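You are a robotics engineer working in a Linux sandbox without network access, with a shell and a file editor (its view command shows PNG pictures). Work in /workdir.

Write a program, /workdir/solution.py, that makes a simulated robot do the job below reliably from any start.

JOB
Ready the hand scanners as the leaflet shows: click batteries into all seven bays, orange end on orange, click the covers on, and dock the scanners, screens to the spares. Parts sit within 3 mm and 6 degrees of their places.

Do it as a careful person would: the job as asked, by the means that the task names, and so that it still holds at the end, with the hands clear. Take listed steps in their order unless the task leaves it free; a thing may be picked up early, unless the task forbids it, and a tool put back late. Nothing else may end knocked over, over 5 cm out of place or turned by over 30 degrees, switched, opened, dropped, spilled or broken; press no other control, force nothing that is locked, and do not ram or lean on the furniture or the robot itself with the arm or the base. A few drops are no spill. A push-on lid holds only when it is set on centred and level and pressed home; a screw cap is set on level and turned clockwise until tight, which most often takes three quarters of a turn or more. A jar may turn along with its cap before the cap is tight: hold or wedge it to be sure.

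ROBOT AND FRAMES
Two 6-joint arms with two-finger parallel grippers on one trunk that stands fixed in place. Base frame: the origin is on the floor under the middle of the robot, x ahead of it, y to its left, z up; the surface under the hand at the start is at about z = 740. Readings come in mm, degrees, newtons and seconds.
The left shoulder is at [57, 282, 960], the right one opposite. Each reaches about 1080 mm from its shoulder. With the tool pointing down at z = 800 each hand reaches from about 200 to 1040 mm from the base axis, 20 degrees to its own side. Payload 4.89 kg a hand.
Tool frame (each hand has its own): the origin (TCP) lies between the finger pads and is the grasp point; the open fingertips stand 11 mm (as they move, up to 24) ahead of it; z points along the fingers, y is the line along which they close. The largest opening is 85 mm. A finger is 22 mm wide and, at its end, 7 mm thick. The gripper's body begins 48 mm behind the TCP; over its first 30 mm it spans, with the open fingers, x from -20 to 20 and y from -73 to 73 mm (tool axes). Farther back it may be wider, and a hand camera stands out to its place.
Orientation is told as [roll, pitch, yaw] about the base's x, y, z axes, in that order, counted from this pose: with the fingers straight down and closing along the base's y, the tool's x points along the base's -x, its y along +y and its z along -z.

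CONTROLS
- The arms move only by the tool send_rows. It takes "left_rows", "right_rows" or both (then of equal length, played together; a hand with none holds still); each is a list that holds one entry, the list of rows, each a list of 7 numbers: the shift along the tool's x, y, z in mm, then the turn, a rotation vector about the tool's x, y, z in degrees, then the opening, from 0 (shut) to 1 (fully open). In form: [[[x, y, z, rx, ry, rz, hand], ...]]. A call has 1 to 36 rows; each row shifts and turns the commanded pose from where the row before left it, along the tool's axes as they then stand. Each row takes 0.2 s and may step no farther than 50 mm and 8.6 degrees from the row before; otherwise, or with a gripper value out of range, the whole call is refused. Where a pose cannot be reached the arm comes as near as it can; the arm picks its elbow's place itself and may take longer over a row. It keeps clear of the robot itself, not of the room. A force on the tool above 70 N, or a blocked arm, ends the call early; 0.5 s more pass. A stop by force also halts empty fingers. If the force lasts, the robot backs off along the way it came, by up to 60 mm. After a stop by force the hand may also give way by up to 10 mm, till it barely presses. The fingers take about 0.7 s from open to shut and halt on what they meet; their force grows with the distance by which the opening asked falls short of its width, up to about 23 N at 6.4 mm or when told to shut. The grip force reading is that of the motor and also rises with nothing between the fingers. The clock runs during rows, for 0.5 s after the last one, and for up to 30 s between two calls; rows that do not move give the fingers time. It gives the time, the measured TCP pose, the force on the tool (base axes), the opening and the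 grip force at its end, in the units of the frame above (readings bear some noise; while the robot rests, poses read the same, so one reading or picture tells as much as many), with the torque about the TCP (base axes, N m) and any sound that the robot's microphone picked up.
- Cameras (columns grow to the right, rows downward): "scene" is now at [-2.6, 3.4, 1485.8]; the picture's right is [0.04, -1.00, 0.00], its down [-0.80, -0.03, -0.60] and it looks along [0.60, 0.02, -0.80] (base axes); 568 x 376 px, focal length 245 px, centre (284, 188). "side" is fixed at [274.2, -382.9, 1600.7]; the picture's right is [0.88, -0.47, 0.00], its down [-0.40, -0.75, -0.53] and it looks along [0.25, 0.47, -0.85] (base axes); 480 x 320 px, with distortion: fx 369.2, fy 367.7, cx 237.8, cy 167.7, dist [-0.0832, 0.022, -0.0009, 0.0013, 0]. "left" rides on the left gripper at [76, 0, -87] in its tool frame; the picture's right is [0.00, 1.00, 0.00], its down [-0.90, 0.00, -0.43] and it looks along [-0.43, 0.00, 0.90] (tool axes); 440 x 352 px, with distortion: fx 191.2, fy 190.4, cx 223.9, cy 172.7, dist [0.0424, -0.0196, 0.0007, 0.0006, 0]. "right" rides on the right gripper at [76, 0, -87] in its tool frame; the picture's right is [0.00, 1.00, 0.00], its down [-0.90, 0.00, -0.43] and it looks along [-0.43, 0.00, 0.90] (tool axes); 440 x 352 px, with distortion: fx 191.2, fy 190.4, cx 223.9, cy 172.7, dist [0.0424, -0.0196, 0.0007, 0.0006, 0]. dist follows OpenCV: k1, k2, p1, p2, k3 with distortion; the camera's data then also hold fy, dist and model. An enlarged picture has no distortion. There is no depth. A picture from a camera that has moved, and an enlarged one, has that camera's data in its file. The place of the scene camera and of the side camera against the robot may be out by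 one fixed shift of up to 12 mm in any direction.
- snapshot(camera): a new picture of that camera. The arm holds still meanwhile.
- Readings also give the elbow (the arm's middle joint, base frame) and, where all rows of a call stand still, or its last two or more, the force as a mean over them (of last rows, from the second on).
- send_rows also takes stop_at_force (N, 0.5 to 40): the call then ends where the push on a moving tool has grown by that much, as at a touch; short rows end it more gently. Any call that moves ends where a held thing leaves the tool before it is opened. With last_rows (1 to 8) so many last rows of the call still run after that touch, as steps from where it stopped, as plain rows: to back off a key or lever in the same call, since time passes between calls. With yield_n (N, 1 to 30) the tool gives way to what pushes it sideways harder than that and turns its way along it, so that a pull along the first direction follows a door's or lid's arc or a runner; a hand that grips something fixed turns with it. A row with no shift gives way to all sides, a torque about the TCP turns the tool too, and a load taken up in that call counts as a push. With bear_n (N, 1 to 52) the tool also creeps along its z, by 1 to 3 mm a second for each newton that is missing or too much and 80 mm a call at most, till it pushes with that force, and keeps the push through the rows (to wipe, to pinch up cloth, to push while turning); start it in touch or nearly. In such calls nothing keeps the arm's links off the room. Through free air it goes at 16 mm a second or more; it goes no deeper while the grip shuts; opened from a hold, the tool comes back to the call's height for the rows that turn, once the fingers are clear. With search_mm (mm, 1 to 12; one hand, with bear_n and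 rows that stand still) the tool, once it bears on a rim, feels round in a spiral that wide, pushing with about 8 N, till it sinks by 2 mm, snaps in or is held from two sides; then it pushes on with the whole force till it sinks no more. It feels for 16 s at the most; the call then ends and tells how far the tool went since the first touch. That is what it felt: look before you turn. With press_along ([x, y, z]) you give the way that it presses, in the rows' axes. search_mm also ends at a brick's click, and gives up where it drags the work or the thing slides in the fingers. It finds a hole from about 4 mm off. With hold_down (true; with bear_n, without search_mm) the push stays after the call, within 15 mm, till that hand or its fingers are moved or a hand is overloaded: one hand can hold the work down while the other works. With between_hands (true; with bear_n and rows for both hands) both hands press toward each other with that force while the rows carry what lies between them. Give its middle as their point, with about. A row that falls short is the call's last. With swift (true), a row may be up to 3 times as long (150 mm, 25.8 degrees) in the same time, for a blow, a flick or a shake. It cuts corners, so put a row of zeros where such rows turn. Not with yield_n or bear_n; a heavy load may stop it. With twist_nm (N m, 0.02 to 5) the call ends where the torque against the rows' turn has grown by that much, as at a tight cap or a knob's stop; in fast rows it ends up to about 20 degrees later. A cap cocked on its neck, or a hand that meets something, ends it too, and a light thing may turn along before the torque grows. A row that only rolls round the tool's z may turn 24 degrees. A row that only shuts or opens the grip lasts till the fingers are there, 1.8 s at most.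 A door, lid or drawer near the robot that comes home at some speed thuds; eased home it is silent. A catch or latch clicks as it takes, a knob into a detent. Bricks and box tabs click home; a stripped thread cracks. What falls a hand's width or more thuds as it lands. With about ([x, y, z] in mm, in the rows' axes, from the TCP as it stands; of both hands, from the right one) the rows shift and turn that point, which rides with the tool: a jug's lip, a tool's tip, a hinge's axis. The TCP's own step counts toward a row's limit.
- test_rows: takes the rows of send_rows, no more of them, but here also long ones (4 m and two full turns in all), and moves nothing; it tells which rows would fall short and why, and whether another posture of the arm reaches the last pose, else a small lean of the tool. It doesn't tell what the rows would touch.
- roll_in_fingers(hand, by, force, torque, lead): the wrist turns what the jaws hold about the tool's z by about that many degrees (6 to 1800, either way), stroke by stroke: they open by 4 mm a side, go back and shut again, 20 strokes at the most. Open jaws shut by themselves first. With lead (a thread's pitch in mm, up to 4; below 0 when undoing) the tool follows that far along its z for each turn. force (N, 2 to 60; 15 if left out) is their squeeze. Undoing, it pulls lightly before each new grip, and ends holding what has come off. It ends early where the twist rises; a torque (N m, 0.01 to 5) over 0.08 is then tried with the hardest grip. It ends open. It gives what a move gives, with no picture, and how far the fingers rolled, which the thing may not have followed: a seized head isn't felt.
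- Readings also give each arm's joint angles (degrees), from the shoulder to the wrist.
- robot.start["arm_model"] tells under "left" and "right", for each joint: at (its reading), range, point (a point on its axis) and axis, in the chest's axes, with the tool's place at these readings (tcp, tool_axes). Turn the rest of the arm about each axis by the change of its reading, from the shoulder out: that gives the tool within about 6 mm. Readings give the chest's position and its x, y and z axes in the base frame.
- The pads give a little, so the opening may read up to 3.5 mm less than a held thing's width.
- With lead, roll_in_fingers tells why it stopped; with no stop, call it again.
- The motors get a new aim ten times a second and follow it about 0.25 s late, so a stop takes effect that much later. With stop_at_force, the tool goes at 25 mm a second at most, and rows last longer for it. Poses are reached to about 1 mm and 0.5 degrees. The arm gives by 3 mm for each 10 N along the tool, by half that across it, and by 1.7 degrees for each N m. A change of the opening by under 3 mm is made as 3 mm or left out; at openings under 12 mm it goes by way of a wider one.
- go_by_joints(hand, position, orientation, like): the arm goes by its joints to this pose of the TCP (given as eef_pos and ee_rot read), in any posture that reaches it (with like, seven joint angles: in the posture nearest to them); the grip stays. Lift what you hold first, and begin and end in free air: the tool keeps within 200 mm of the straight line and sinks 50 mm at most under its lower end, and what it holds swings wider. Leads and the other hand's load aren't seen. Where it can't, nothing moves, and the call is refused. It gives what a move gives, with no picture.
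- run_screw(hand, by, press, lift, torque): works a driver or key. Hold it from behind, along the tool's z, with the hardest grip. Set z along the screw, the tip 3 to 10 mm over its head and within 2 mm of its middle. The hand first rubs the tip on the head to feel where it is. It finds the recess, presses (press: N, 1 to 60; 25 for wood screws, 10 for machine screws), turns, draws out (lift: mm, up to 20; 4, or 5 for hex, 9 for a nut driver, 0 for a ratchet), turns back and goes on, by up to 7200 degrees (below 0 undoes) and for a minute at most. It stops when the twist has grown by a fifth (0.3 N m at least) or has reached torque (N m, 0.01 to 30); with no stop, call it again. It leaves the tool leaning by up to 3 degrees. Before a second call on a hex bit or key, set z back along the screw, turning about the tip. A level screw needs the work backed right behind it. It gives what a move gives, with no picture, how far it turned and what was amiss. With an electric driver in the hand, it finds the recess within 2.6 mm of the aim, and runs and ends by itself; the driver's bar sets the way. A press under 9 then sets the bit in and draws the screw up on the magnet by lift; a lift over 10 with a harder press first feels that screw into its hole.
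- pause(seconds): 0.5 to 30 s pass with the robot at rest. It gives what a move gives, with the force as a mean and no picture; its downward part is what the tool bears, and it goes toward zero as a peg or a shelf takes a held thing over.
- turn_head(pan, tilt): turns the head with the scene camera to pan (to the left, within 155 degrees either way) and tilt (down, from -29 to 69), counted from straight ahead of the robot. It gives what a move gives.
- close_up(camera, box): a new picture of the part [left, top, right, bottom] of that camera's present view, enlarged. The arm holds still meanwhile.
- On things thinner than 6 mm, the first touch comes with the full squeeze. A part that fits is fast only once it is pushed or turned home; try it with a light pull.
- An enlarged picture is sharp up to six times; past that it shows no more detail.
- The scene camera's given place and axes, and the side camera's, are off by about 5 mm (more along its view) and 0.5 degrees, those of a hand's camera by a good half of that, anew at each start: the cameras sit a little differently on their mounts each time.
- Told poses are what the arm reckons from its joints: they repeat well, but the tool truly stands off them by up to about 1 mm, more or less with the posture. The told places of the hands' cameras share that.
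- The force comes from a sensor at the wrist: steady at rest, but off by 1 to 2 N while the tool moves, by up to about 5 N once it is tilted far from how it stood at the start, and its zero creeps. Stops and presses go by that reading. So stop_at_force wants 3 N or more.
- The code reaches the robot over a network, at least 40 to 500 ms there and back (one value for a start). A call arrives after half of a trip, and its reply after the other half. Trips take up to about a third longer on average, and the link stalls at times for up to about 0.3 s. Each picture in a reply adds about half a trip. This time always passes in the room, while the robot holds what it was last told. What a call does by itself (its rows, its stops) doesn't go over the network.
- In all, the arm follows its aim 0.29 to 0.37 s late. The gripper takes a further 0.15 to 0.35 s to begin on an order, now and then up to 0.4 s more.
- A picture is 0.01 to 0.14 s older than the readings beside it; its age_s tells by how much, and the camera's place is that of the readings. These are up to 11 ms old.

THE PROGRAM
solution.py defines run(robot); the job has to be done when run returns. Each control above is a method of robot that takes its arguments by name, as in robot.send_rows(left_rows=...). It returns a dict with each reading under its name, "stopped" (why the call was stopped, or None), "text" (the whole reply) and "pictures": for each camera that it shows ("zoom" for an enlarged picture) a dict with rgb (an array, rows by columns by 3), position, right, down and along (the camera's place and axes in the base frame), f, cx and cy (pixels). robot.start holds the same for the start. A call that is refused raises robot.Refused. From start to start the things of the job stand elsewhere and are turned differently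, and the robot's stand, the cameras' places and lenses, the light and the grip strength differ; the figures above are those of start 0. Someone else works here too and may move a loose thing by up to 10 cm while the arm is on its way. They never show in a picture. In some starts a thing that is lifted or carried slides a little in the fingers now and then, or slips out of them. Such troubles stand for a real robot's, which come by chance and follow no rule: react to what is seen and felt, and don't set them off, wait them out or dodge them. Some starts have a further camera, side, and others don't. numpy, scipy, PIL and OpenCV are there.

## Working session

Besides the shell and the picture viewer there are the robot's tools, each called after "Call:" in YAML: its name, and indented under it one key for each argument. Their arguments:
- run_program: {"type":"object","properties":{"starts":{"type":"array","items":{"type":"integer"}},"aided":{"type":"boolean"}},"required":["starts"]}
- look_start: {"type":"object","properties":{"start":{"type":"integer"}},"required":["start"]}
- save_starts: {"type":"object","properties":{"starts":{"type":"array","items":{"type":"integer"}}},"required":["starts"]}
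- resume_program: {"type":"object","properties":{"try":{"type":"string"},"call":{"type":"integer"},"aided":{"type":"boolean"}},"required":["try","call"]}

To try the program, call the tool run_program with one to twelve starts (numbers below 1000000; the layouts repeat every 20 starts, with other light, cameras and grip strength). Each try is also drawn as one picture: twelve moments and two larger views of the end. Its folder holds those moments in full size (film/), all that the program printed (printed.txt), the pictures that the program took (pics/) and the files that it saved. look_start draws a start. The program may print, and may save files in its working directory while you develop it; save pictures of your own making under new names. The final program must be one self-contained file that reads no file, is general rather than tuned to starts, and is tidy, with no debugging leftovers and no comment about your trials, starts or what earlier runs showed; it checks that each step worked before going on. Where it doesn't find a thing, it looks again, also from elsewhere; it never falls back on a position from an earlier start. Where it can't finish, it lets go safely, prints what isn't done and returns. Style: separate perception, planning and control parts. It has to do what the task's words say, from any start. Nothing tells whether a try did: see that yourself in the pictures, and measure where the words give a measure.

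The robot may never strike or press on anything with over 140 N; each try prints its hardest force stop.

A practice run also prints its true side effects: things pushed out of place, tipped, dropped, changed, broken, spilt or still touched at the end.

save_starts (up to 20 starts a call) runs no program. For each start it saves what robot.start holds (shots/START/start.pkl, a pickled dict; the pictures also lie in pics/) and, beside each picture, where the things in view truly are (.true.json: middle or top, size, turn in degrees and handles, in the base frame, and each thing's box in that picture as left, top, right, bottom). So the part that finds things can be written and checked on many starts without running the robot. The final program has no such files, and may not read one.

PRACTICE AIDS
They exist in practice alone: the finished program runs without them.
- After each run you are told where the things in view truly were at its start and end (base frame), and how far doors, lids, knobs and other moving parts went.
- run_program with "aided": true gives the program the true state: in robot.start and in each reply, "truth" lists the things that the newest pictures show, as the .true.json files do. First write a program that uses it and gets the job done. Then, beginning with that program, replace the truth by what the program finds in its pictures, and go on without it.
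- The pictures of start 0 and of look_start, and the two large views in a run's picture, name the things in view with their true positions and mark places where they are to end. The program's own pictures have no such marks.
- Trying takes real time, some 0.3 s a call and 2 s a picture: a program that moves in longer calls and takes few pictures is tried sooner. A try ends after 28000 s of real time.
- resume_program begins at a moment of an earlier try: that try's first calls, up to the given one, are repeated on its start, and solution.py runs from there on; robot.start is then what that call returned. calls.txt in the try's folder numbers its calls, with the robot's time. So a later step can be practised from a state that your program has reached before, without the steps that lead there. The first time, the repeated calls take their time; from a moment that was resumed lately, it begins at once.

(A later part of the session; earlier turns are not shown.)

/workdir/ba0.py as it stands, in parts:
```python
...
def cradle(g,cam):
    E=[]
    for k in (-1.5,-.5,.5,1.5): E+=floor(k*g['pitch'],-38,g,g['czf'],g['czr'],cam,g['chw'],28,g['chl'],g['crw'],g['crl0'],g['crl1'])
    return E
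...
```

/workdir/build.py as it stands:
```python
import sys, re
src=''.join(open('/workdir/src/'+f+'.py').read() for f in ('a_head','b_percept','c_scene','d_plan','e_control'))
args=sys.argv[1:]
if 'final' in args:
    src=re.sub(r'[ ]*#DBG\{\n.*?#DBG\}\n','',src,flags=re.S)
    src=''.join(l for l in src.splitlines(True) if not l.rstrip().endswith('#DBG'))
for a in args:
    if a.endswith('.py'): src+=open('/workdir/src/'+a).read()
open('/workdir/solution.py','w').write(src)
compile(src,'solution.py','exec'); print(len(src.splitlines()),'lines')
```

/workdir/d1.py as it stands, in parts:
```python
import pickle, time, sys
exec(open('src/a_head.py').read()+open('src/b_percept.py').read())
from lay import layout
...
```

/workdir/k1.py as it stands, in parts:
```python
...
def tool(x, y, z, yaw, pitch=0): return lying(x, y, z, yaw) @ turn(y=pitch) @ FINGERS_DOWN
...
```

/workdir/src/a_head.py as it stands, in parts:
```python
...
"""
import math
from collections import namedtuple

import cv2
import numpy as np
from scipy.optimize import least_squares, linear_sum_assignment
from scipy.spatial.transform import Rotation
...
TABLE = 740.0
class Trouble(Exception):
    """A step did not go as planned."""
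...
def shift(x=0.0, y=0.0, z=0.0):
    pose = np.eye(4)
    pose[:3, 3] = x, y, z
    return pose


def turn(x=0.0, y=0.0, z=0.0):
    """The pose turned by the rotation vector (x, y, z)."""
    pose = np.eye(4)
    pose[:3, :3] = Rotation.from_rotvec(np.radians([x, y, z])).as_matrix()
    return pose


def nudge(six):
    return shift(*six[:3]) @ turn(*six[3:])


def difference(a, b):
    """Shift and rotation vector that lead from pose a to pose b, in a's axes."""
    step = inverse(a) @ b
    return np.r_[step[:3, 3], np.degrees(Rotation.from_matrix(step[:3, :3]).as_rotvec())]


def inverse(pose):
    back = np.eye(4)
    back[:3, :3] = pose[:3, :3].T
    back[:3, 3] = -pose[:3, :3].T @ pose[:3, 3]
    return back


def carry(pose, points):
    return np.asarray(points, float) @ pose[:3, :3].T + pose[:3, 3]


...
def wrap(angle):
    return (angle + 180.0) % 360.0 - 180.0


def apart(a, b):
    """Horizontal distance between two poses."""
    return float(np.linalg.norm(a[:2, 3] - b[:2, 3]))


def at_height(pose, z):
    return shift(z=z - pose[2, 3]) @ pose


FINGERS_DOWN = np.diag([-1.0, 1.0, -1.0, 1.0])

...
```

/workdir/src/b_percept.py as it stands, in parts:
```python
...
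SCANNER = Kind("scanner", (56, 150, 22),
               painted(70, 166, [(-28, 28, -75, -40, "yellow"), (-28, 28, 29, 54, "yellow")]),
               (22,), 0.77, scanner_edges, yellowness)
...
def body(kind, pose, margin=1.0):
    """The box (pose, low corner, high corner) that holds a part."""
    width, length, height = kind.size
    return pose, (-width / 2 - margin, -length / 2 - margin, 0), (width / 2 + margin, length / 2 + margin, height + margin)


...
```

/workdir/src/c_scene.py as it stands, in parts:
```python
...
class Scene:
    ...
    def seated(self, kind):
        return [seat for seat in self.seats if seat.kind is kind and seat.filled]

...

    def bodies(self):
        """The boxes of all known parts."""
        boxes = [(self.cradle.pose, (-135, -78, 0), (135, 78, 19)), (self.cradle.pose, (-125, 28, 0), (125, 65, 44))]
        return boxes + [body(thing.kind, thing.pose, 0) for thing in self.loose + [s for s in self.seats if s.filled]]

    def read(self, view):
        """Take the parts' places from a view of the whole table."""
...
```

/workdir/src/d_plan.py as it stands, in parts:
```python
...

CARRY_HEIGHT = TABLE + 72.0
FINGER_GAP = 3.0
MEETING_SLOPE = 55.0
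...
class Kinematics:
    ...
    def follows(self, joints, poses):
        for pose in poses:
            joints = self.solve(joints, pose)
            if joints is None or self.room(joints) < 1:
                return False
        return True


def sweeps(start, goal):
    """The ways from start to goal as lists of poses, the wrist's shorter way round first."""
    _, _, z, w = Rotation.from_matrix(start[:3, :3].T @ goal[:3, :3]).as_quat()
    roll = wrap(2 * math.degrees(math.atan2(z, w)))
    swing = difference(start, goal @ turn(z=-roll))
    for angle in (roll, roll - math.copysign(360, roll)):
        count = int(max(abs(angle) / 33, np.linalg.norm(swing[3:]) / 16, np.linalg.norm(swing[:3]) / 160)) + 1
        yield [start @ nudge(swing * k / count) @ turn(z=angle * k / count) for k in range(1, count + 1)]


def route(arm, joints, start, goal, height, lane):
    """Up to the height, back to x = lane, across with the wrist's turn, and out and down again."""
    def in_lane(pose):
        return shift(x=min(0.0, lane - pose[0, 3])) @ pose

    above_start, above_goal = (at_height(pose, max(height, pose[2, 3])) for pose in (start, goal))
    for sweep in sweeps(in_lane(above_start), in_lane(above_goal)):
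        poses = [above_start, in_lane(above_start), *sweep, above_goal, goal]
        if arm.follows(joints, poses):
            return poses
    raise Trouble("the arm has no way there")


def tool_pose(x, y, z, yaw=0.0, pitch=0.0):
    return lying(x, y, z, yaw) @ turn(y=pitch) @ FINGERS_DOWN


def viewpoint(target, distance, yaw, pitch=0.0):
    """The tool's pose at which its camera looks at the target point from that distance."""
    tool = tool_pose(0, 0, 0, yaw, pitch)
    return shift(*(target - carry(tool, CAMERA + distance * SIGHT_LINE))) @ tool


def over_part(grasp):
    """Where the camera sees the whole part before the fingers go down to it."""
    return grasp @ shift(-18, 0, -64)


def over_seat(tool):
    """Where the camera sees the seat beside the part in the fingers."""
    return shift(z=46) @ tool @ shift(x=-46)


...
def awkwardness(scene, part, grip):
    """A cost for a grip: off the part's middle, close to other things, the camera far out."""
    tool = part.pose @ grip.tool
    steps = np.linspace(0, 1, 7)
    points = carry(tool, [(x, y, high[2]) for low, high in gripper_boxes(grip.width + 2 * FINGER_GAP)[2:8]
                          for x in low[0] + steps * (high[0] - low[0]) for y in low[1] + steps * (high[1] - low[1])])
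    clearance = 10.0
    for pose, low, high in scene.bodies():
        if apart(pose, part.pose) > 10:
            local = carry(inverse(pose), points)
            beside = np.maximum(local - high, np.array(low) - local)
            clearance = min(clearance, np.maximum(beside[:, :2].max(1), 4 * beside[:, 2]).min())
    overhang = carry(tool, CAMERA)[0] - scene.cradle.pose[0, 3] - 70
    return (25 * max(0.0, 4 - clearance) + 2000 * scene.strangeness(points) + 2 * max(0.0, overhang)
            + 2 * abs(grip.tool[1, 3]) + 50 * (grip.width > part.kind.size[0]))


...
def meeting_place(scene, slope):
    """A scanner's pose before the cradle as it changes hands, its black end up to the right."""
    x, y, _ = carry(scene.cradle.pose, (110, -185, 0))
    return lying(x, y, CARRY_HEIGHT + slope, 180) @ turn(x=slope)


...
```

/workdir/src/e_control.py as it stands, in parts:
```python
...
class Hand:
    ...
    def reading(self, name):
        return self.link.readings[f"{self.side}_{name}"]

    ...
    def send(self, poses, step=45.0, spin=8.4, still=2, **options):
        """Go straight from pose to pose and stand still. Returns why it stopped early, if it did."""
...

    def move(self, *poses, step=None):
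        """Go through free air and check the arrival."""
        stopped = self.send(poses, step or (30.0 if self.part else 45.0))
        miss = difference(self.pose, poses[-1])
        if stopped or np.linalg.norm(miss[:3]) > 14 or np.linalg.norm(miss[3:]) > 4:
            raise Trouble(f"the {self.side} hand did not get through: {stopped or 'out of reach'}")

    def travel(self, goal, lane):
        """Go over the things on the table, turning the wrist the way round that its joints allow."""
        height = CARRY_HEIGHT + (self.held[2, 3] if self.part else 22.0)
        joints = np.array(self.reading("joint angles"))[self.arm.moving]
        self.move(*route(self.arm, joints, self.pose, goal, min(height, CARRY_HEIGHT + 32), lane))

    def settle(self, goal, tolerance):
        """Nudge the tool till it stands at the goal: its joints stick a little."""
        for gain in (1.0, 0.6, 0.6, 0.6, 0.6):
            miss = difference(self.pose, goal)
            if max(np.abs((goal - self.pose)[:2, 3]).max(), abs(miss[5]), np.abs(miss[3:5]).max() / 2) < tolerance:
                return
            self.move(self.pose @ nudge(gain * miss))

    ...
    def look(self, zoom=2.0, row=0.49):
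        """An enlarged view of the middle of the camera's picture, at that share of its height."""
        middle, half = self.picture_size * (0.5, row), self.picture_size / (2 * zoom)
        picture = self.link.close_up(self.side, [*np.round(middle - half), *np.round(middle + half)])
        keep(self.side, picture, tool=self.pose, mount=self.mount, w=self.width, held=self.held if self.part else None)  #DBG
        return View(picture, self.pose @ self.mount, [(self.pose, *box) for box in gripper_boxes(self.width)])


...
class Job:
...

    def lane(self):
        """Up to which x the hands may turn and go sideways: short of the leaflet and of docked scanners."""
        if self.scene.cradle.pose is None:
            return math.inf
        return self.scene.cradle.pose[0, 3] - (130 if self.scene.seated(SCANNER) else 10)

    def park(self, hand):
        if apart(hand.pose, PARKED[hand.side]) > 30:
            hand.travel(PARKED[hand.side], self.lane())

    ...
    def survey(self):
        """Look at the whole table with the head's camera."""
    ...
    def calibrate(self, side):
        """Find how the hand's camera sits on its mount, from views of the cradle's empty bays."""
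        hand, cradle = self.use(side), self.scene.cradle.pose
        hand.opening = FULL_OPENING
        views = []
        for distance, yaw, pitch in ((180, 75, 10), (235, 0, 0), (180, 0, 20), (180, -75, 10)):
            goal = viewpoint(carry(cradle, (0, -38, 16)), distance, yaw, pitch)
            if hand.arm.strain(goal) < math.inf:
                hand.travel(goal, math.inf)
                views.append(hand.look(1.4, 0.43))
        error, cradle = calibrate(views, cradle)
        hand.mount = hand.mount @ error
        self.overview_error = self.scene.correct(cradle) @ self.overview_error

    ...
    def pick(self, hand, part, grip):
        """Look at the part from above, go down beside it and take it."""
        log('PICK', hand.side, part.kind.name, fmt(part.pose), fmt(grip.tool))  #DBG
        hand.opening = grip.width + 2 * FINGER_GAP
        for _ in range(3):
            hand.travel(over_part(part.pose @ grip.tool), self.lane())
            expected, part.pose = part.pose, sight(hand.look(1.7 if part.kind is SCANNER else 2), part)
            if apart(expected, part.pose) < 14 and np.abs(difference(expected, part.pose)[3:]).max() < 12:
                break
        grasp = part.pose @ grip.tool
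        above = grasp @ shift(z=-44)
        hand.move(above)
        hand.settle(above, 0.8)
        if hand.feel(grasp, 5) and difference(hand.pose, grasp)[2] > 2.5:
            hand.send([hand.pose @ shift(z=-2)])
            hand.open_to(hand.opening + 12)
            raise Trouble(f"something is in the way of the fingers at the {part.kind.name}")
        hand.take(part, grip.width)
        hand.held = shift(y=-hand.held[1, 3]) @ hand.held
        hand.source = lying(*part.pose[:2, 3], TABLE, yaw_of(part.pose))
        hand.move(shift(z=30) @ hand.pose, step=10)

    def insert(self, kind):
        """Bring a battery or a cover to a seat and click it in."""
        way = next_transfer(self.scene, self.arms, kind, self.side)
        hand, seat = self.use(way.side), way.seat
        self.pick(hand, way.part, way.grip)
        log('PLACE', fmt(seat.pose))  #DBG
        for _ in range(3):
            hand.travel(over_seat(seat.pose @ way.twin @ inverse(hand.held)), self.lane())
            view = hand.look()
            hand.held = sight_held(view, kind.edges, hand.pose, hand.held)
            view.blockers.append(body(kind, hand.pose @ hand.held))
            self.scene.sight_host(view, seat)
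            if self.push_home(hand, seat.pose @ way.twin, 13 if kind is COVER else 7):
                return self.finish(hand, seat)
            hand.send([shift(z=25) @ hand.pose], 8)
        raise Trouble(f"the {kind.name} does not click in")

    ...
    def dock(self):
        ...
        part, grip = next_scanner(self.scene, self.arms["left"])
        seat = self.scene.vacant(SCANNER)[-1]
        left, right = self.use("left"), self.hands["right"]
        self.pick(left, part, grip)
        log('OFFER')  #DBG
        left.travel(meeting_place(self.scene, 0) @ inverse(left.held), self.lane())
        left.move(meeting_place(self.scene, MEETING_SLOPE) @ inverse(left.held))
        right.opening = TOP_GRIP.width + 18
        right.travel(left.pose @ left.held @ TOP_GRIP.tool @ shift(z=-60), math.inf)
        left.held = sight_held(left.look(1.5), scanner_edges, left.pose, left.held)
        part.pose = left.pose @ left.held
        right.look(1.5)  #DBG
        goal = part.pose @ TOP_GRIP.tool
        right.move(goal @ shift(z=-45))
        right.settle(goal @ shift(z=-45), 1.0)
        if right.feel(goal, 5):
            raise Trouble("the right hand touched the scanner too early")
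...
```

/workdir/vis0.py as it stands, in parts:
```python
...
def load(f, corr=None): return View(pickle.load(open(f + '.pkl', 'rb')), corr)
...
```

```bash
cd /workdir && grep -n -B12 -A32 "slipped" runs/010_start0/log.txt | cut -c1-230 | head -120; python3 -c "
import pickle,cv2,glob
f=sorted(glob.glob('runs/010_start0/*survey.pkl')); print(f)
p=pickle.load(open(f[-1],'rb'))
cv2.imwrite('tmp.png',p['rgb'][150:700,300:1300,::-1])
"
```

```text
54-   cal view [642.5 103.7 734.9 | 0.3 -0.3 -94.6] sup 1.00 n 179
55-      like cradle 0.89 [639.1 100.9 739.9 | 0.0 0.0 -94.7]
56-   cal view [639.5 100.5 735.5 | -0.4 -0.6 -94.7] sup 0.98 n 184
57-   calib [-0.45, -1.13, -5.41, 0.51, 0.39, -0.25, -0.09, -0.09, 0.0, 0.38, 0.04, -0.07, 0.03, -0.06, -0.09, 0.04, 0.08, 0.21, 0.14, -0.06, -0.05, -0.21]
58-PICK right battery [648.7 -240.6 740.0 | 0.0 -0.0 -63.0] [0.0 0.0 28.5 | 180.0 0.0 -90.0]
59- 27 t65 r 21  [666.1, -232.1, 831.5] [0.0, 0.0, 27.5] F [0.1, 0.3, 0.4] w 42.4 0.0 
60-      like battery 0.83 [645.6 -236.6 740.0 | 0.0 0.0 -63.0]
61-   sight battery [646.4 -236.7 739.8 | -0.0 0.0 -63.3] sup 1.00 n 58 was [648.7 -240.6 740.0 | 0.0 -0.0 -63.0]
62- 29 t68 r 3  [646.0, -236.5, 812.6] [0.1, -0.1, 26.4] F [0.8, 0.3, 0.6] w 42.4 0.1 
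63- 30 t70 r 10 {'stop_at_force': 5} [646.3, -236.7, 768.7] [0.0, -0.1, 26.5] F [1.0, 0.0, -0.4] w 42.4 0.0 
64- 31 t73 r 1  [646.2, -236.7, 768.7] [0.0, 0.0, 26.4] F [1.0, 0.0, -0.2] w 36.0 23.1 
65- 32 t74 r 5  [645.7, -236.5, 798.9] [0.1, -0.1, 26.4] F [0.6, 0.3, -0.9] w 0.0 18.8 ['stopped in row 5 (right hand): the held thing left the tool; the commanded pose is now the measured one']
66:TROUBLE the battery slipped out of the right hand
67- 33 t76 r 1  [645.8, -236.5, 798.7] [0.1, 0.0, 26.5] F [0.6, 0.0, -1.1] w 6.0 0.0 
68- 34 t78 r 5  [645.5, -236.6, 844.1] [0.1, 0.0, 26.4] F [-0.2, 0.2, -0.7] w 6.0 0.1 
69- 35 t82 r 15  [400.3, -640.1, 1020.2] [-0.1, -0.2, 0.1] F [0.3, 0.6, -0.7] w 6.0 0.0 
70-      like cradle 0.91 [639.7 102.6 740.0 | 0.0 0.0 -96.0]
71-      like scanner 0.91 [447.0 123.0 740.0 | 0.0 0.0 -90.0]
72-      like scanner 0.9 [439.2 204.2 740.0 | 0.0 0.0 -96.0]
73-      like scanner 0.9 [452.1 323.3 740.0 | 0.0 0.0 60.0]
74-      like battery 0.85 [644.7 -232.8 740.0 | 0.0 0.0 -60.0]
75-      like battery 0.84 [425.0 -215.0 740.0 | 0.0 0.0 180.0]
76-      like battery 0.84 [469.7 -100.1 740.0 | 0.0 0.0 48.0]
77-      like battery 0.84 [378.3 -90.5 740.0 | 0.0 0.0 168.0]
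78-      like battery 0.83 [689.8 -148.0 740.0 | 0.0 0.0 84.0]
79-      like battery 0.83 [485.4 19.2 740.0 | 0.0 0.0 102.0]
80-      like battery 0.81 [561.3 -162.1 740.0 | 0.0 0.0 36.0]
81-      like cover 0.94 [791.7 296.3 740.0 | 0.0 0.0 138.0]
82-      like cover 0.91 [394.1 6.7 740.0 | 0.0 0.0 144.0]
83-      like cover 0.9 [582.6 402.2 740.0 | 0.0 0.0 96.0]
84-SURVEY [639.3 105.0 739.9 | 0.0 0.0 -94.3] 
85-   scanner[447.3 124.5 740.0 | 0.0 -0.0 -88.4] 
86-   scanner[451.7 324.4 740.0 | -0.0 0.0 58.4] 
87-   scanner[438.7 206.0 740.0 | 0.0 -0.0 -94.2] 
88-   battery[644.8 -233.4 740.0 | 0.0 -0.0 -62.7] 
89-   battery[425.4 -215.7 740.0 | 0.0 0.0 -178.2] 
90-   battery[468.9 -99.2 740.0 | -0.0 -0.0 47.4] 
91-   battery[378.0 -91.4 740.0 | 0.0 0.0 169.3] 
92-   battery[688.9 -147.3 740.0 | -0.0 0.0 84.2] 
93-   battery[484.6 19.9 740.0 | -0.0 0.0 102.6] 
94-   battery[561.9 -162.3 740.0 | -0.0 -0.0 38.4] 
95-   cover[792.5 296.4 740.0 | 0.0 -0.0 139.7] 
96-   cover[394.3 6.2 740.0 | -0.0 0.0 144.4] 
97-   cover[582.7 401.8 740.0 | 0.0 0.0 93.1]
98-PICK right battery [644.8 -233.4 740.0 | 0.0 -0.0 -62.7] [0.0 0.0 28.5 | 180.0 0.0 -90.0]
--
192-105 t237 r 1  [609.7, 203.6, 783.9] [0.4, 0.5, 175.5] F [0.2, 1.0, -0.3] w 43.9 0.1 
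193-106 t239 r 5  [609.7, 203.7, 818.7] [0.4, 0.5, 175.5] F [0.5, 0.7, -0.6] w 43.9 0.1 
194-PICK right battery [561.9 -162.3 740.0 | -0.0 -0.0 38.4] [0.0 0.0 28.5 | 180.0 0.0 -90.0]
195-107 t243 r 13  [550.7, -148.5, 832.1] [0.0, 0.2, 128.6] F [0.2, 0.7, -0.9] w 41.2 0.0 
196-      like battery 0.82 [560.8 -159.4 740.0 | 0.0 0.0 38.4]
197-   sight battery [561.1 -159.0 739.8 | -0.0 0.0 38.3] sup 1.00 n 58 was [561.9 -162.3 740.0 | -0.0 -0.0 38.4]
198-109 t245 r 3  [560.7, -159.5, 811.8] [-0.1, -0.3, 128.0] F [0.6, 0.3, -0.2] w 41.2 0.1 
199-110 t248 r 10 {'stop_at_force': 5} [561.9, -158.7, 769.2] [0.2, 0.1, 128.1] F [0.0, 0.1, -0.1] w 41.2 0.0 
200-111 t250 r 1  [561.9, -158.7, 769.3] [0.2, 0.1, 128.1] F [0.0, 0.1, 0.3] w 36.0 23.1 
201-112 t252 r 5  [561.2, -158.8, 799.7] [0.2, 0.1, 128.0] F [-0.1, 0.1, -1.1] w 36.0 23.2 
202-PLACE [433.7 206.4 758.5 | 0.0 -0.0 -94.2]
203-113 t257 r 25  [478.1, 201.1, 841.0] [0.1, -0.1, -3.6] F [0.5, -0.3, -0.5] w 0.0 12.9 ['stopped in row 23 (right hand): the held thing left the tool; the commanded pose is now the measured one']
204:TROUBLE the battery slipped out of the right hand
205-114 t258 r 1  [477.9, 201.1, 841.0] [0.1, -0.1, -3.7] F [0.1, 0.0, 0.2] w 6.0 0.0 
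206-115 t260 r 5  [478.0, 201.1, 886.2] [0.1, -0.1, -3.7] F [0.4, 0.1, -1.4] w 6.0 0.0 
207-116 t267 r 26  [399.6, -640.3, 1018.6] [0.0, -0.3, 0.1] F [0.5, 0.8, -0.4] w 6.0 0.1 
208-      like cradle 0.8 [643.9 104.2 740.0 | 0.0 0.0 -96.0]
209-      like scanner 0.93 [447.0 123.0 740.0 | 0.0 0.0 -90.0]
210-      like scanner 0.9 [452.1 323.3 740.0 | 0.0 0.0 60.0]
211-      like scanner 0.9 [437.2 204.4 740.0 | 0.0 0.0 -96.0]
212-      like battery 0.84 [425.0 -215.0 740.0 | 0.0 0.0 180.0]
213-      like battery 0.84 [378.3 -90.5 740.0 | 0.0 0.0 168.0]
214-      like battery 0.8 [467.8 330.4 740.0 | 0.0 0.0 60.0]
215-      like battery 0.8 [612.9 77.3 740.0 | 0.0 0.0 -96.0]
216-      like battery 0.79 [620.7 209.2 740.0 | 0.0 0.0 -96.0]
217-      like battery 0.78 [453.0 127.0 740.0 | 0.0 0.0 -90.0]
218-      like cover 0.94 [791.7 296.3 740.0 | 0.0 0.0 138.0]
219-      like cover 0.9 [394.1 6.7 740.0 | 0.0 0.0 144.0]
220-      like cover 0.9 [582.6 402.2 740.0 | 0.0 0.0 96.0]
221-SURVEY [639.8 105.2 740.1 | -0.0 -0.0 -94.3] 
222-   scanner[447.8 124.5 740.0 | 0.0 -0.0 -88.8] 
223-   scanner[452.0 324.9 740.0 | -0.0 0.0 58.5] 
224-   scanner[438.5 206.1 740.0 | 0.0 -0.0 -94.0] 
225-   battery[425.4 -215.7 740.0 | 0.0 0.0 -178.2] 
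226-   battery[378.0 -91.4 740.0 | 0.0 0.0 169.2] 
227-   cover[792.5 296.4 740.0 | 0.0 -0.0 139.7] 
228-   cover[394.3 6.2 740.0 | -0.0 0.0 144.3] 
229-   cover[582.7 401.8 740.0 | 0.0 -0.0 93.1]
230-PICK left battery [425.4 -215.7 740.0 | 0.0 0.0 -178.2] [0.0 0.0 28.5 | 180.0 0.0 -90.0]
231-124 t285 l 27  [426.0, -233.8, 832.2] [0.1, 0.0, -88.3] F [-0.9, -0.1, 0.2] w 42.4 0.1 
232-      like battery 0.81 [424.2 -208.7 740.0 | 0.0 0.0 -178.2]
233-   sight battery [424.7 -209.6 739.6 | -0.0 -0.0 -178.7] sup 1.00 n 58 was [425.4 -215.7 740.0 | 0.0 0.0 -178.2]
234-126 t287 l 3  [424.3, -209.1, 812.4] [0.1, 0.0, -88.7] F [-0.3, -0.6, -0.4] w 42.4 0.1 
235-127 t290 l 10 {'stop_at_force': 5} [424.8, -210.1, 768.0] [0.1, 0.1, -88.7] F [-0.1, -1.0, -0.1] w 42.4 0.1 
236-128 t293 l 1  [424.7, -210.2, 768.2] [-0.2, 0.0, -88.8] F [0.2, -0.3, -0.5] w 36.0 22.4 
['runs/010_start0/009_survey.pkl', 'runs/010_start0/042_survey.pkl', 'runs/010_start0/123_survey.pkl', 'runs/010_start0/169_survey.pkl', 'runs/010_start0/176_survey.pkl', 'runs/010_start0/183_survey.pkl', 'runs/010_start0/190_survey.pkl', 'runs/010_start0/197_survey.pkl']
```

View /workdir/tmp.png

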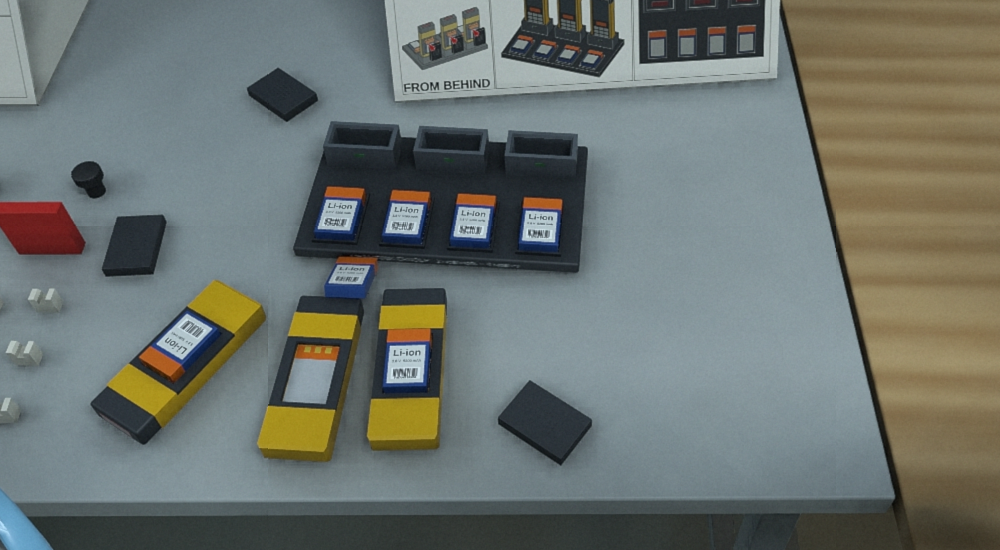

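Call:
run_program:
  starts: [1]

```text
start 1: the program ran to its end; ended at 410 s after 191 calls; force stops 0; side effects: none; picture: runs/011_start1/film.png
truly, at the start (base frame, mm): charging cradle middle [712.0, -33.0, 762.0], turned -79.0 degrees; hand scanner middle [620.0, 305.0, 751.0], turned -3.0 degrees; hand scanner middle [482.0, 211.0, 751.0], turned -87.0 degrees; hand scanner middle [507.0, 118.0, 751.0], turned -94.0 degrees; scanner battery middle [435.0, 10.0, 746.0], turned 81.0 degrees; scanner battery middle [563.0, -131.0, 746.0], turned -96.0 degrees; scanner battery middle [558.0, -232.0, 746.0], turned -137.0 degrees; scanner battery middle [764.0, -236.0, 746.0], turned -88.0 degrees; scanner battery middle [480.0, -59.0, 746.0], turned 124.0 degrees; scanner battery middle [473.0, -134.0, 746.0], turned -89.0 degrees; scanner battery middle [466.0, -215.0, 746.0], turned -62.0 degrees; battery cover middle [758.0, 263.0, 746.0], turned -79.0 degrees; battery cover middle [645.0, 168.0, 746.0], turned -154.0 degrees; battery cover middle [519.0, 33.0, 746.0], turned -94.0 degrees; bearing block middle [511.0, 460.0, 751.0], turned -92.0 degrees; bearing block middle [567.0, 460.0, 751.0], turned -90.0 degrees
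truly, at the end (base frame, mm): charging cradle middle [711.0, -33.0, 762.0], turned -80.0 degrees; hand scanner middle [620.0, 306.0, 751.0], turned -3.0 degrees; hand scanner middle [480.0, 211.0, 751.0], turned -87.0 degrees; hand scanner middle [506.0, 119.0, 751.0], turned -94.0 degrees; scanner battery middle [476.0, 211.0, 765.0], turned -87.0 degrees; scanner battery middle [502.0, 119.0, 765.0], turned -93.0 degrees; scanner battery middle [680.0, -72.0, 763.0], turned -79.0 degrees; scanner battery middle [692.0, -135.0, 763.0], turned -80.0 degrees; scanner battery middle [701.0, 191.0, 746.0], turned -130.0 degrees; scanner battery middle [657.0, 54.0, 763.0], turned -79.0 degrees; scanner battery middle [669.0, -9.0, 763.0], turned -80.0 degrees; battery cover middle [758.0, 263.0, 746.0], turned -79.0 degrees; battery cover middle [643.0, 159.0, 746.0], turned -164.0 degrees; battery cover middle [519.0, 33.0, 746.0], turned -94.0 degrees; bearing block middle [455.0, 570.0, 751.0], turned -93.0 degrees; short divider middle [559.0, -605.0, 775.0], turned -90.0 degrees
Trouble: the right hand missed the battery.
Trouble: the battery slipped out of the right hand.
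Trouble: the battery slipped out of the left hand.
Trouble: no battery is in sight and reach.
Trouble: no battery is in sight and reach.
Trouble: no battery is in sight and reach.
Trouble: no battery is in sight and reach.
Trouble: no battery is in sight and reach.
Not done.
```

```bash
cd /workdir && grep -B7 "^TROUBLE the \(batt\|right\)" runs/011_start1/log.txt | cut -c1-200 | head -40; grep -h "lined\|touch\|pressed" runs/011_start1/log.txt | head -24; python3 -c "
import pickle,cv2,glob
f=sorted(glob.glob('runs/011_start1/*survey.pkl'))
p=pickle.load(open(f[-1],'rb'))
cv2.imwrite('tmp.png',p['rgb'][100:700,400:1400,::-1])
"
```

```text
PICK right battery [762.6 -236.5 740.0 | -0.0 0.0 -88.2] [0.0 0.0 28.5 | 180.0 0.0 -90.0]
 27 t67 r 18  [780.2, -236.2, 832.0] [0.3, 0.0, 1.8] F [-0.6, 0.2, 0.2] w 42.1 0.0 
      like battery 0.88 [763.6 -235.5 740.0 | 0.0 0.0 -88.2]
   sight battery [764.1 -235.9 739.7 | -0.0 -0.0 -88.0] sup 1.00 n 58 was [762.6 -236.5 740.0 | -0.0 0.0 -88.2]
 29 t69 r 3  [764.5, -236.1, 812.4] [-0.2, 0.0, 1.8] F [0.3, -0.2, 0.0] w 41.8 0.1 
 30 t72 r 10 {'stop_at_force': 5} [763.9, -235.9, 768.4] [-0.2, 0.0, 2.3] F [-0.4, 0.1, 0.6] w 41.8 0.2 
 31 t74 r 1  [764.0, -235.8, 768.8] [0.0, 0.0, 2.3] F [-0.1, -0.3, 0.2] w 0.0 27.2 
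TROUBLE the right hand missed the battery
--
   sight battery [817.4 -238.1 739.9 | -0.0 0.0 -86.3] sup 1.00 n 58 was [815.9 -238.9 740.0 | 0.0 -0.0 -86.4]
 44 t100 r 3  [818.1, -237.6, 812.3] [0.0, -0.1, 3.5] F [-0.5, 0.1, 0.6] w 42.1 0.0 
 45 t104 r 10 {'stop_at_force': 5} [816.5, -239.0, 768.3] [0.0, 0.0, 4.0] F [-0.3, 0.2, 0.7] w 42.1 0.1 
 46 t106 r 1  [816.5, -238.9, 768.4] [0.0, 0.0, 4.0] F [-0.4, -0.2, 0.4] w 36.0 33.5 
 47 t108 r 5  [817.0, -238.9, 798.4] [0.0, 0.0, 4.0] F [-0.1, 0.0, -0.7] w 36.0 32.7 
PLACE [692.2 -134.6 755.8 | 0.0 -0.0 -79.5]
 48 t109 r 15  [766.0, -238.8, 840.1] [0.0, 0.1, 4.0] F [-0.4, 0.1, 0.1] w 7.2 1.9 ['stopped in row 4 (right hand): the held thing left the tool; the commanded pose is now the measured one']
TROUBLE the battery slipped out of the right hand
--
   sight battery [480.0 -58.9 739.8 | -0.0 -0.0 124.2] sup 1.00 n 58 was [479.1 -57.1 740.0 | -0.0 0.0 123.4]
149 t341 l 3  [480.1, -58.8, 811.9] [-0.3, 0.0, -145.7] F [0.0, -1.5, -0.2] w 40.7 0.1 
150 t344 l 10 {'stop_at_force': 5} [480.2, -58.9, 769.1] [0.2, 0.1, -146.0] F [-0.6, -1.0, 0.2] w 40.7 0.0 
151 t346 l 1  [480.3, -58.9, 769.1] [0.2, 0.1, -146.0] F [-0.1, -1.6, 0.4] w 36.0 33.8 
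152 t348 l 5  [480.1, -58.8, 798.6] [0.2, 0.1, -146.0] F [-0.2, -1.3, -1.1] w 36.0 33.8 
PLACE [622.4 303.9 758.5 | 0.0 -0.0 -3.2]
153 t354 l 36  [582.6, 231.1, 841.5] [-0.3, 0.2, 19.2] F [-0.1, -1.5, 0.1] w 0.0 20.2 ['stopped in row 25 (left hand): the held thing left the tool; the commanded pose is now the measured one']
TROUBLE the battery slipped out of the left hand
   lined [-0.11, -0.01, 6.83, -0.18, -0.22, -0.02]
   touch [-0.11, -0.01, 1.63, -0.18, -0.22, -0.02]
   pressed [-0.17, -0.27, 0.03, -0.08, -0.02, -0.02]
   lined [-0.44, 0.16, 5.99, 0.16, 0.19, -0.01]
   touch [-0.54, 0.15, -2.21, 0.16, 0.19, -0.01]
   pressed [-0.67, -0.31, -3.21, 0.06, 0.09, -0.01]
   lined [0.25, -0.25, 7.23, -0.09, -0.11, -0.13]
   touch [0.64, -0.37, -1.57, -0.09, -0.11, -0.13]
   pressed [0.0, -0.14, -2.97, -0.09, -0.01, -0.13]
   lined [-0.16, -0.26, 7.39, 0.03, 0.15, 0.25]
   touch [-0.22, -0.04, 0.69, 0.03, 0.15, 0.25]
   pressed [-0.3, 0.07, -0.31, 0.03, 0.15, 0.25]
   lined [0.17, 0.37, 7.12, 0.21, -0.02, 0.25]
   touch [0.12, 0.18, 1.12, 0.21, -0.02, 0.25]
   pressed [0.02, 0.13, -0.28, 0.1, 0.18, 0.25]
   lined [0.15, -0.21, 7.0, -0.28, -0.07, -0.31]
   touch [0.28, -0.03, 1.5, -0.28, -0.07, -0.31]
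   pressed [0.09, -0.15, 0.2, -0.18, 0.03, -0.21]
```

View /workdir/tmp.png

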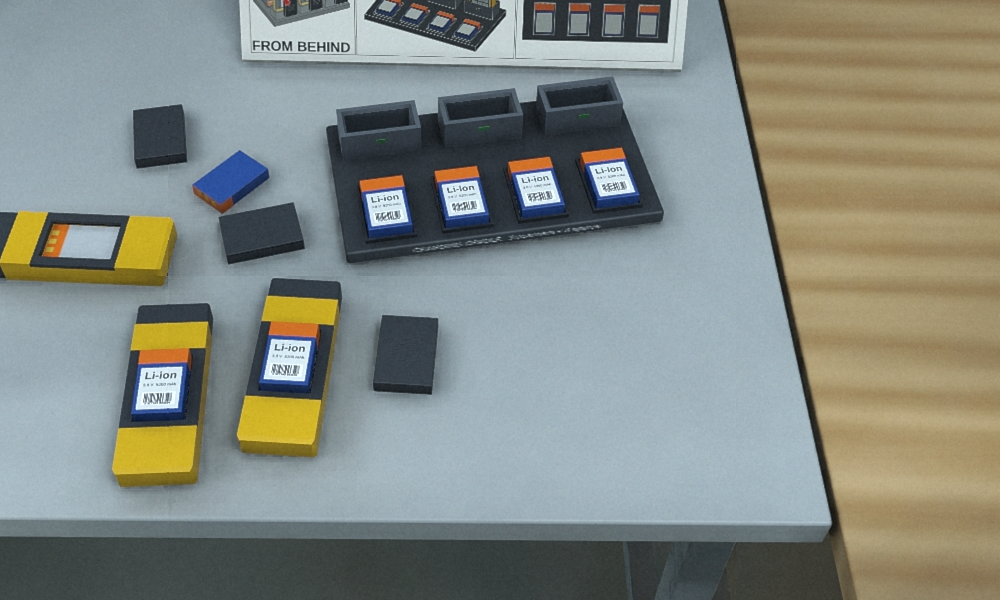

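```bash
cd /workdir && grep -A36 "^TROUBLE the battery slipped out of the right" runs/011_start1/log.txt | grep "battery\[\|PICK\|sight" | cut -c1-150; python3 -c "
import pickle,cv2,glob
f=sorted(glob.glob('runs/011_start1/*survey.pkl'))
p=pickle.load(open(f[-1],'rb'))
cv2.imwrite('tmp.png',cv2.resize(p['rgb'][230:380,570:720,::-1],None,fx=4,fy=4,interpolation=cv2.INTER_CUBIC))
"; cat lay.py; python3 - <<'E'
import json,glob
d=json.load(open(sorted(glob.glob('/workdir/shots/0/**/*scene*.true.json',recursive=True))[0]))
print(type(d)); 
L=d if isinstance(d,list) else d.get('things',d)
for o in L[:2]: print(o)
print(sorted(set(o['name'] for o in L)))
E
```

```text
   battery[555.8 -231.7 740.0 | 0.0 0.0 -137.7] 
   battery[435.0 11.9 740.0 | -0.0 -0.0 80.9] 
   battery[472.2 -132.8 740.0 | 0.0 -0.0 -89.4] 
   battery[561.6 -129.7 740.0 | 0.0 0.0 -96.6] 
   battery[463.8 -214.2 740.0 | 0.0 -0.0 -62.3] 
   battery[479.1 -57.1 740.0 | -0.0 0.0 123.4] 
   battery[816.0 -259.8 740.0 | 0.0 -0.0 -88.2] 
PICK right battery [816.0 -259.8 740.0 | 0.0 -0.0 -88.2] [0.0 0.0 28.5 | 180.0 0.0 -90.0]
   sight battery [817.9 -258.8 739.9 | -0.0 -0.0 -88.2] sup 1.00 n 58 was [816.0 -259.8 740.0 | 0.0 -0.0 -88.2]
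import json, numpy as np, glob
def layout(i):
    out=[]
    for f in glob.glob(f'shots/{i}/pics/*.true.json'):
        for o in json.load(open(f))['things']:
            if not any(o['centre']==q['centre'] for q in out): out.append(o)
    return out
def corners(o):
    a=np.radians(o['yaw']); c,s=np.cos(a),np.sin(a); w,l=o['size'][0]/2,o['size'][1]/2
    return np.array([[-w,-l],[w,-l],[w,l],[-w,l]])@np.array([[c,s],[-s,c]])+o['centre'][:2]
def segd(p,a,b):
    t=np.clip((p-a)@(b-a)/((b-a)@(b-a)),0,1); return np.linalg.norm(a+t*(b-a)-p)
def gap(A,B):
    return min(min(segd(p,Q[k],Q[(k+1)%4]) for p in P for k in range(4)) for P,Q in ((A,B),(B,A)))
if __name__=='__main__':
  for i in range(20):
    L=layout(i)
    print(i, [(o['centre'][:2],o['yaw']) for o in L if 'cradle' in o['name']])
    for n in ('hand scanner','scanner battery','battery cover'):
        print('  ',n[-7:], ' '.join('(%d,%d|%d g%d L%d R%d)'%(*o['centre'][:2],o['yaw'],min(gap(corners(o),corners(q)) for q in L if q is not o),np.hypot(o['centre'][0]-60,o['centre'][1]-420),np.hypot(o['centre'][0]-60,o['centre'][1]+420)) for o in L if o['name']==n))
<class 'dict'>
{'name': 'charging cradle', 'centre': [639.0, 105.0, 762.0], 'size': [270.0, 155.0, 44.0], 'yaw': -94.0, 'tilt': 0, 'foot_top_z': [740.0, 784.0], 'box': [227, 150, 301, 190]}
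{'name': 'hand scanner', 'centre': [455.0, 322.0, 751.0], 'size': [56.0, 150.0, 22.0], 'yaw': 59.0, 'tilt': 0, 'foot_top_z': [740.0, 762.0], 'box': [176, 189, 220, 229]}
['battery cover', 'bearing block', 'charging cradle', 'hand scanner', 'red end stop', 'scanner battery']
```

View /workdir/tmp.png

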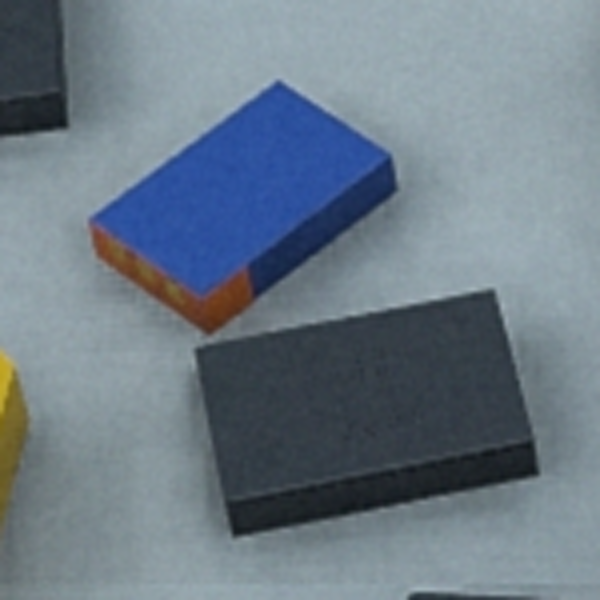

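```bash
cd /workdir && python3 - <<'E'
s=open('src/d_plan.py').read()
a=s.index('def sweeps(start, goal):'); b=s.index('def tool_pose(')
s=s[:a]+'''def sweeps(start, goal):
    """The ways from start to goal as lists of poses, the wrist's shorter way round first."""
    _, _, z, w = Rotation.from_matrix(start[:3, :3].T @ goal[:3, :3]).as_quat()
    roll = wrap(2 * math.degrees(math.atan2(z, w)))
    swing = difference(start, goal @ turn(z=-roll))
    for angle in (roll, roll - math.copysign(360, roll)):
        count = math.ceil(max(math.hypot(angle, *swing[3:]) / 8.2, np.linalg.norm(swing[:3]) / 38, 1))
        yield [start @ nudge(swing * k / count) @ turn(z=angle * k / count) for k in range(1, count + 1)]


def route(arm, joints, start, goal, lane, lowest):
    """Back to x = lane, across with the wrist's turn and out again, nowhere under lowest(pose)."""
    def in_lane(pose):
        return shift(x=min(0.0, lane - pose[0, 3])) @ pose

    for sweep in sweeps(in_lane(start), in_lane(goal)):
        poses = [start, *next(sweeps(start, in_lane(start))), *sweep, *next(sweeps(in_lane(goal), goal))]
        heights = maximum_filter1d([lowest(pose) for pose in poses], 3)
        poses = [at_height(pose, max(z, pose[2, 3])) for pose, z in zip(poses, heights)]
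        if arm.follows(joints, poses[::3] + [goal]):
            return poses
    raise Trouble("the arm has no way there")


def carrying_height(scene, part, held, tool):
    """The height of the tool at which the held part just clears what lies under it."""
    width, length, height = part.kind.size
    pose = tool @ held
    points = carry(pose, [(x, y, z) for x in np.linspace(-1, 1, 5) * (width / 2 + 13)
                          for y in np.linspace(-1, 1, 7) * (length / 2 + 8) for z in (0, height)])
    floors = np.full(len(points), TABLE + 12)
    for box, low, high in scene.bodies(part):
        corners = carry(box, box_corners(low, high))
        hull = cv2.convexHull(corners[:, :2].astype(np.float32))
        over = np.array([cv2.pointPolygonTest(hull, point, True) > -10 for point in points[:, :2].tolist()])
        floors[over] = np.maximum(floors[over], corners[:, 2].max())
    return tool[2, 3] + 9 + (floors - points[:, 2]).max()


'''+s[b:]
s=s.replace('''    return shift(z=46) @ tool @ shift(x=-46)''','''    return shift(z=26) @ tool @ shift(x=-46)''')
s=s.replace('''    for pose, low, high in scene.bodies():
        if apart(pose, part.pose) > 10:
            local = carry(inverse(pose), points)
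            beside = np.maximum(local - high, np.array(low) - local)
            clearance = min(clearance, np.maximum(beside[:, :2].max(1), 4 * beside[:, 2]).min())
''','''    for pose, low, high in scene.bodies(part):
        local = carry(inverse(pose), points)
        beside = np.maximum(local - high, np.array(low) - local)
        clearance = min(clearance, np.maximum(beside[:, :2].max(1), 4 * beside[:, 2]).min())
''')
open('src/d_plan.py','w').write(s)
s=open('src/c_scene.py').read()
s=s.replace('''    def bodies(self):
        """The boxes of all known parts."""
        boxes = [(self.cradle.pose, (-135, -78, 0), (135, 78, 19)), (self.cradle.pose, (-125, 28, 0), (125, 65, 44))]
        return boxes + [body(thing.kind, thing.pose, 0) for thing in self.loose + [s for s in self.seats if s.filled]]
''','''    def bodies(self, but=None):
        """The boxes of all known parts but one, with what is clicked into it."""
        things = [part for part in self.loose if part is not but]
        things += [seat for seat in self.seats if seat.filled and (seat.host in things or seat.host is self.cradle)]
        boxes = [(self.cradle.pose, (-135, -78, 0), (135, 78, 19)), (self.cradle.pose, (-125, 28, 0), (125, 65, 44))]
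        return boxes + [body(thing.kind, thing.pose, 0) for thing in things]
''')
open('src/c_scene.py','w').write(s)
s=open('src/a_head.py').read()
s=s.replace("from scipy.optimize","from scipy.ndimage import maximum_filter1d\nfrom scipy.optimize")
s=s.replace("import math\nfrom collections import namedtuple\n","import math\nfrom collections import namedtuple\nfrom itertools import product\n")
s=s.replace('''FINGERS_DOWN =''','''def box_corners(low, high):
    return np.array(list(product(*zip(low, high))), float)


FINGERS_DOWN =''')
open('src/a_head.py','w').write(s)
s=open('src/e_control.py').read()
a=s.index('    def travel(self, goal, lane):'); b=s.index('    def settle(')
s=s[:a]+'''    def travel(self, goal, scene):
        """Go to the goal, or as low over it as clears the things on the table."""
        def lowest(pose):
            return carrying_height(scene, self.part, self.held, pose) if self.part else FREE_HEIGHT

        joints = np.array(self.reading("joint angles"))[self.arm.moving]
        poses = route(self.arm, joints, self.pose, goal, lane(scene), lowest)
        self.move(*poses, at_height(goal, max(goal[2, 3], lowest(goal))) if self.part else goal)

'''+s[b:]
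s=s.replace("stopped = self.send(poses, step or (30.0 if self.part else 45.0))","stopped = self.send(poses, step)").replace("def move(self, *poses, step=None):","def move(self, *poses, step=45.0):")
a=s.index('    def lane(self):'); b=s.index('    def park(')
s=s[:a]+s[b:]
s=s.replace("self.lane())","self.scene)").replace("hand.travel(goal, math.inf)","hand.travel(goal, self.scene)").replace("shift(z=-60), math.inf)","shift(z=-60), self.scene)")
s=s.replace("hand.move(shift(z=30) @ hand.pose, step=10)","hand.move(shift(z=20) @ hand.pose, step=10)")
s=s.replace("view = hand.look()\n","view = hand.look(2, 0.44)\n")
s=s.replace("hand.travel(shift(z=45) @ goal, self.scene)","hand.travel(goal, self.scene)")
open('src/e_control.py','w').write(s)
s=open('src/d_plan.py').read()
s=s.replace("CARRY_HEIGHT = TABLE + 72.0\n","FREE_HEIGHT = TABLE + 94.0\n")
s=s.replace("CARRY_HEIGHT + slope","TABLE + 60 + slope")
s=s.replace('''def route(arm,''','''def lane(scene):
    """Up to which x the hands may turn and go sideways: short of the leaflet and of docked scanners."""
    if scene.cradle.pose is None:
        return math.inf
    return scene.cradle.pose[0, 3] - (130 if scene.seated(SCANNER) else 10)


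def route(arm,''')
s=s.replace("def route(arm, joints, start, goal, lane, lowest):","def route(arm, joints, start, goal, lane_x, lowest):").replace("min(0.0, lane - pose[0, 3])","min(0.0, lane_x - pose[0, 3])").replace("Back to x = lane, across","Back to the lane, across")
open('src/d_plan.py','w').write(s)
E
python3 build.py
```

```text
1221 lines
```

Call:
run_program:
  starts: [2,3]

```text
start 2: the program ran to its end; ended at 433 s after 241 calls; force stops 0; side effects: scanner cover is still touched; picture: runs/012_start2/film.png
truly, at the start (base frame, mm): charging cradle middle [695.0, -1.0, 762.0], turned -84.0 degrees; hand scanner middle [511.0, 307.0, 751.0], turned -87.0 degrees; hand scanner middle [505.0, 199.0, 751.0], turned -85.0 degrees; hand scanner middle [498.0, 120.0, 751.0], turned -89.0 degrees; scanner battery middle [799.0, -219.0, 746.0], turned 35.0 degrees; scanner battery middle [540.0, 22.0, 746.0], turned -32.0 degrees; scanner battery middle [622.0, -258.0, 746.0], turned -9.0 degrees; scanner battery middle [549.0, -229.0, 746.0], turned 156.0 degrees; scanner battery middle [437.0, -70.0, 746.0], turned -71.0 degrees; scanner battery middle [450.0, -139.0, 746.0], turned -86.0 degrees; scanner battery middle [527.0, -146.0, 746.0], turned -92.0 degrees; battery cover middle [648.0, 272.0, 746.0], turned 107.0 degrees; battery cover middle [558.0, 402.0, 746.0], turned -76.0 degrees; battery cover middle [445.0, 29.0, 746.0], turned -115.0 degrees; red end stop middle [635.0, 480.0, 771.0], turned 0.0 degrees; track thumb nut middle [709.0, 460.0, 756.0], turned -90.0 degrees
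truly, at the end (base frame, mm): charging cradle middle [695.0, -1.0, 762.0], turned -83.0 degrees; hand scanner middle [512.0, 308.0, 751.0], turned -87.0 degrees; hand scanner middle [505.0, 199.0, 751.0], turned -85.0 degrees; hand scanner middle [498.0, 121.0, 751.0], turned -89.0 degrees; scanner battery middle [508.0, 307.0, 765.0], turned -87.0 degrees; scanner battery middle [501.0, 198.0, 765.0], turned -85.0 degrees; scanner battery middle [669.0, -101.0, 763.0], turned -84.0 degrees; scanner battery middle [662.0, -37.0, 763.0], turned -83.0 degrees; scanner battery middle [494.0, 121.0, 765.0], turned -89.0 degrees; scanner battery middle [647.0, 90.0, 763.0], turned -83.0 degrees; scanner battery middle [654.0, 26.0, 763.0], turned -83.0 degrees; battery cover middle [501.0, 198.0, 768.0], turned 95.0 degrees; battery cover middle [495.0, 309.0, 794.0], turned 88.0 degrees; battery cover middle [445.0, 29.0, 746.0], turned -115.0 degrees; bearing block middle [511.0, 460.0, 751.0], turned -92.0 degrees; bearing block middle [455.0, 460.0, 751.0], turned -87.0 degrees
Trouble: the scanner is not where it was seen.
Trouble: the scanner is not where it was seen.
Trouble: the scanner is not where it was seen.
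Trouble: the scanner is not where it was seen.
Trouble: the left hand did not get through: out of reach.
Trouble: the arm has no way there.
Not done.

start 3: the program ran to its end; ended at 542 s after 297 calls; force stops 0; side effects: scanner cover is still touched; picture: runs/012_start3/film.png
truly, at the start (base frame, mm): charging cradle middle [714.0, 49.0, 762.0], turned -83.0 degrees; hand scanner middle [547.0, 368.0, 751.0], turned -70.0 degrees; hand scanner middle [470.0, 241.0, 751.0], turned 78.0 degrees; hand scanner middle [528.0, 144.0, 751.0], turned -93.0 degrees; scanner battery middle [523.0, -85.0, 746.0], turned -98.0 degrees; scanner battery middle [574.0, -166.0, 746.0], turned -112.0 degrees; scanner battery middle [666.0, -252.0, 746.0], turned 171.0 degrees; scanner battery middle [737.0, -170.0, 746.0], turned 38.0 degrees; scanner battery middle [463.0, -196.0, 746.0], turned -29.0 degrees; scanner battery middle [438.0, -2.0, 746.0], turned -2.0 degrees; scanner battery middle [652.0, -154.0, 746.0], turned -160.0 degrees; battery cover middle [714.0, 331.0, 746.0], turned 73.0 degrees; battery cover middle [603.0, 263.0, 746.0], turned 129.0 degrees; battery cover middle [536.0, 39.0, 746.0], turned 50.0 degrees; bearing block middle [511.0, 460.0, 751.0], turned -92.0 degrees; bearing block middle [455.0, 460.0, 751.0], turned -87.0 degrees
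truly, at the end (base frame, mm): charging cradle middle [714.0, 49.0, 762.0], turned -83.0 degrees; hand scanner middle [547.0, 368.0, 751.0], turned -70.0 degrees; hand scanner middle [471.0, 241.0, 751.0], turned 78.0 degrees; hand scanner middle [530.0, 145.0, 751.0], turned -93.0 degrees; scanner battery middle [665.0, 140.0, 763.0], turned -83.0 degrees; scanner battery middle [673.0, 76.0, 763.0], turned -83.0 degrees; scanner battery middle [526.0, 145.0, 765.0], turned -93.0 degrees; scanner battery middle [680.0, 13.0, 763.0], turned -83.0 degrees; scanner battery middle [543.0, 367.0, 765.0], turned -70.0 degrees; scanner battery middle [474.0, 240.0, 765.0], turned 78.0 degrees; scanner battery middle [688.0, -51.0, 763.0], turned -83.0 degrees; battery cover middle [586.0, 386.0, 795.0], turned 109.0 degrees; battery cover middle [526.0, 145.0, 768.0], turned 87.0 degrees; battery cover middle [536.0, 39.0, 746.0], turned 50.0 degrees; bearing block middle [567.0, 460.0, 751.0], turned -90.0 degrees; red end stop middle [635.0, 480.0, 771.0], turned 0.0 degrees
Trouble: the battery slipped out of the right hand.
Trouble: the battery slipped out of the right hand.
Trouble: the scanner is not where it was seen.
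Trouble: the scanner is not where it was seen.
Trouble: the scanner is not where it was seen.
Trouble: the scanner is not where it was seen.
Trouble: the scanner is not where it was seen.
Trouble: the scanner is not where it was seen.
Not done.
```

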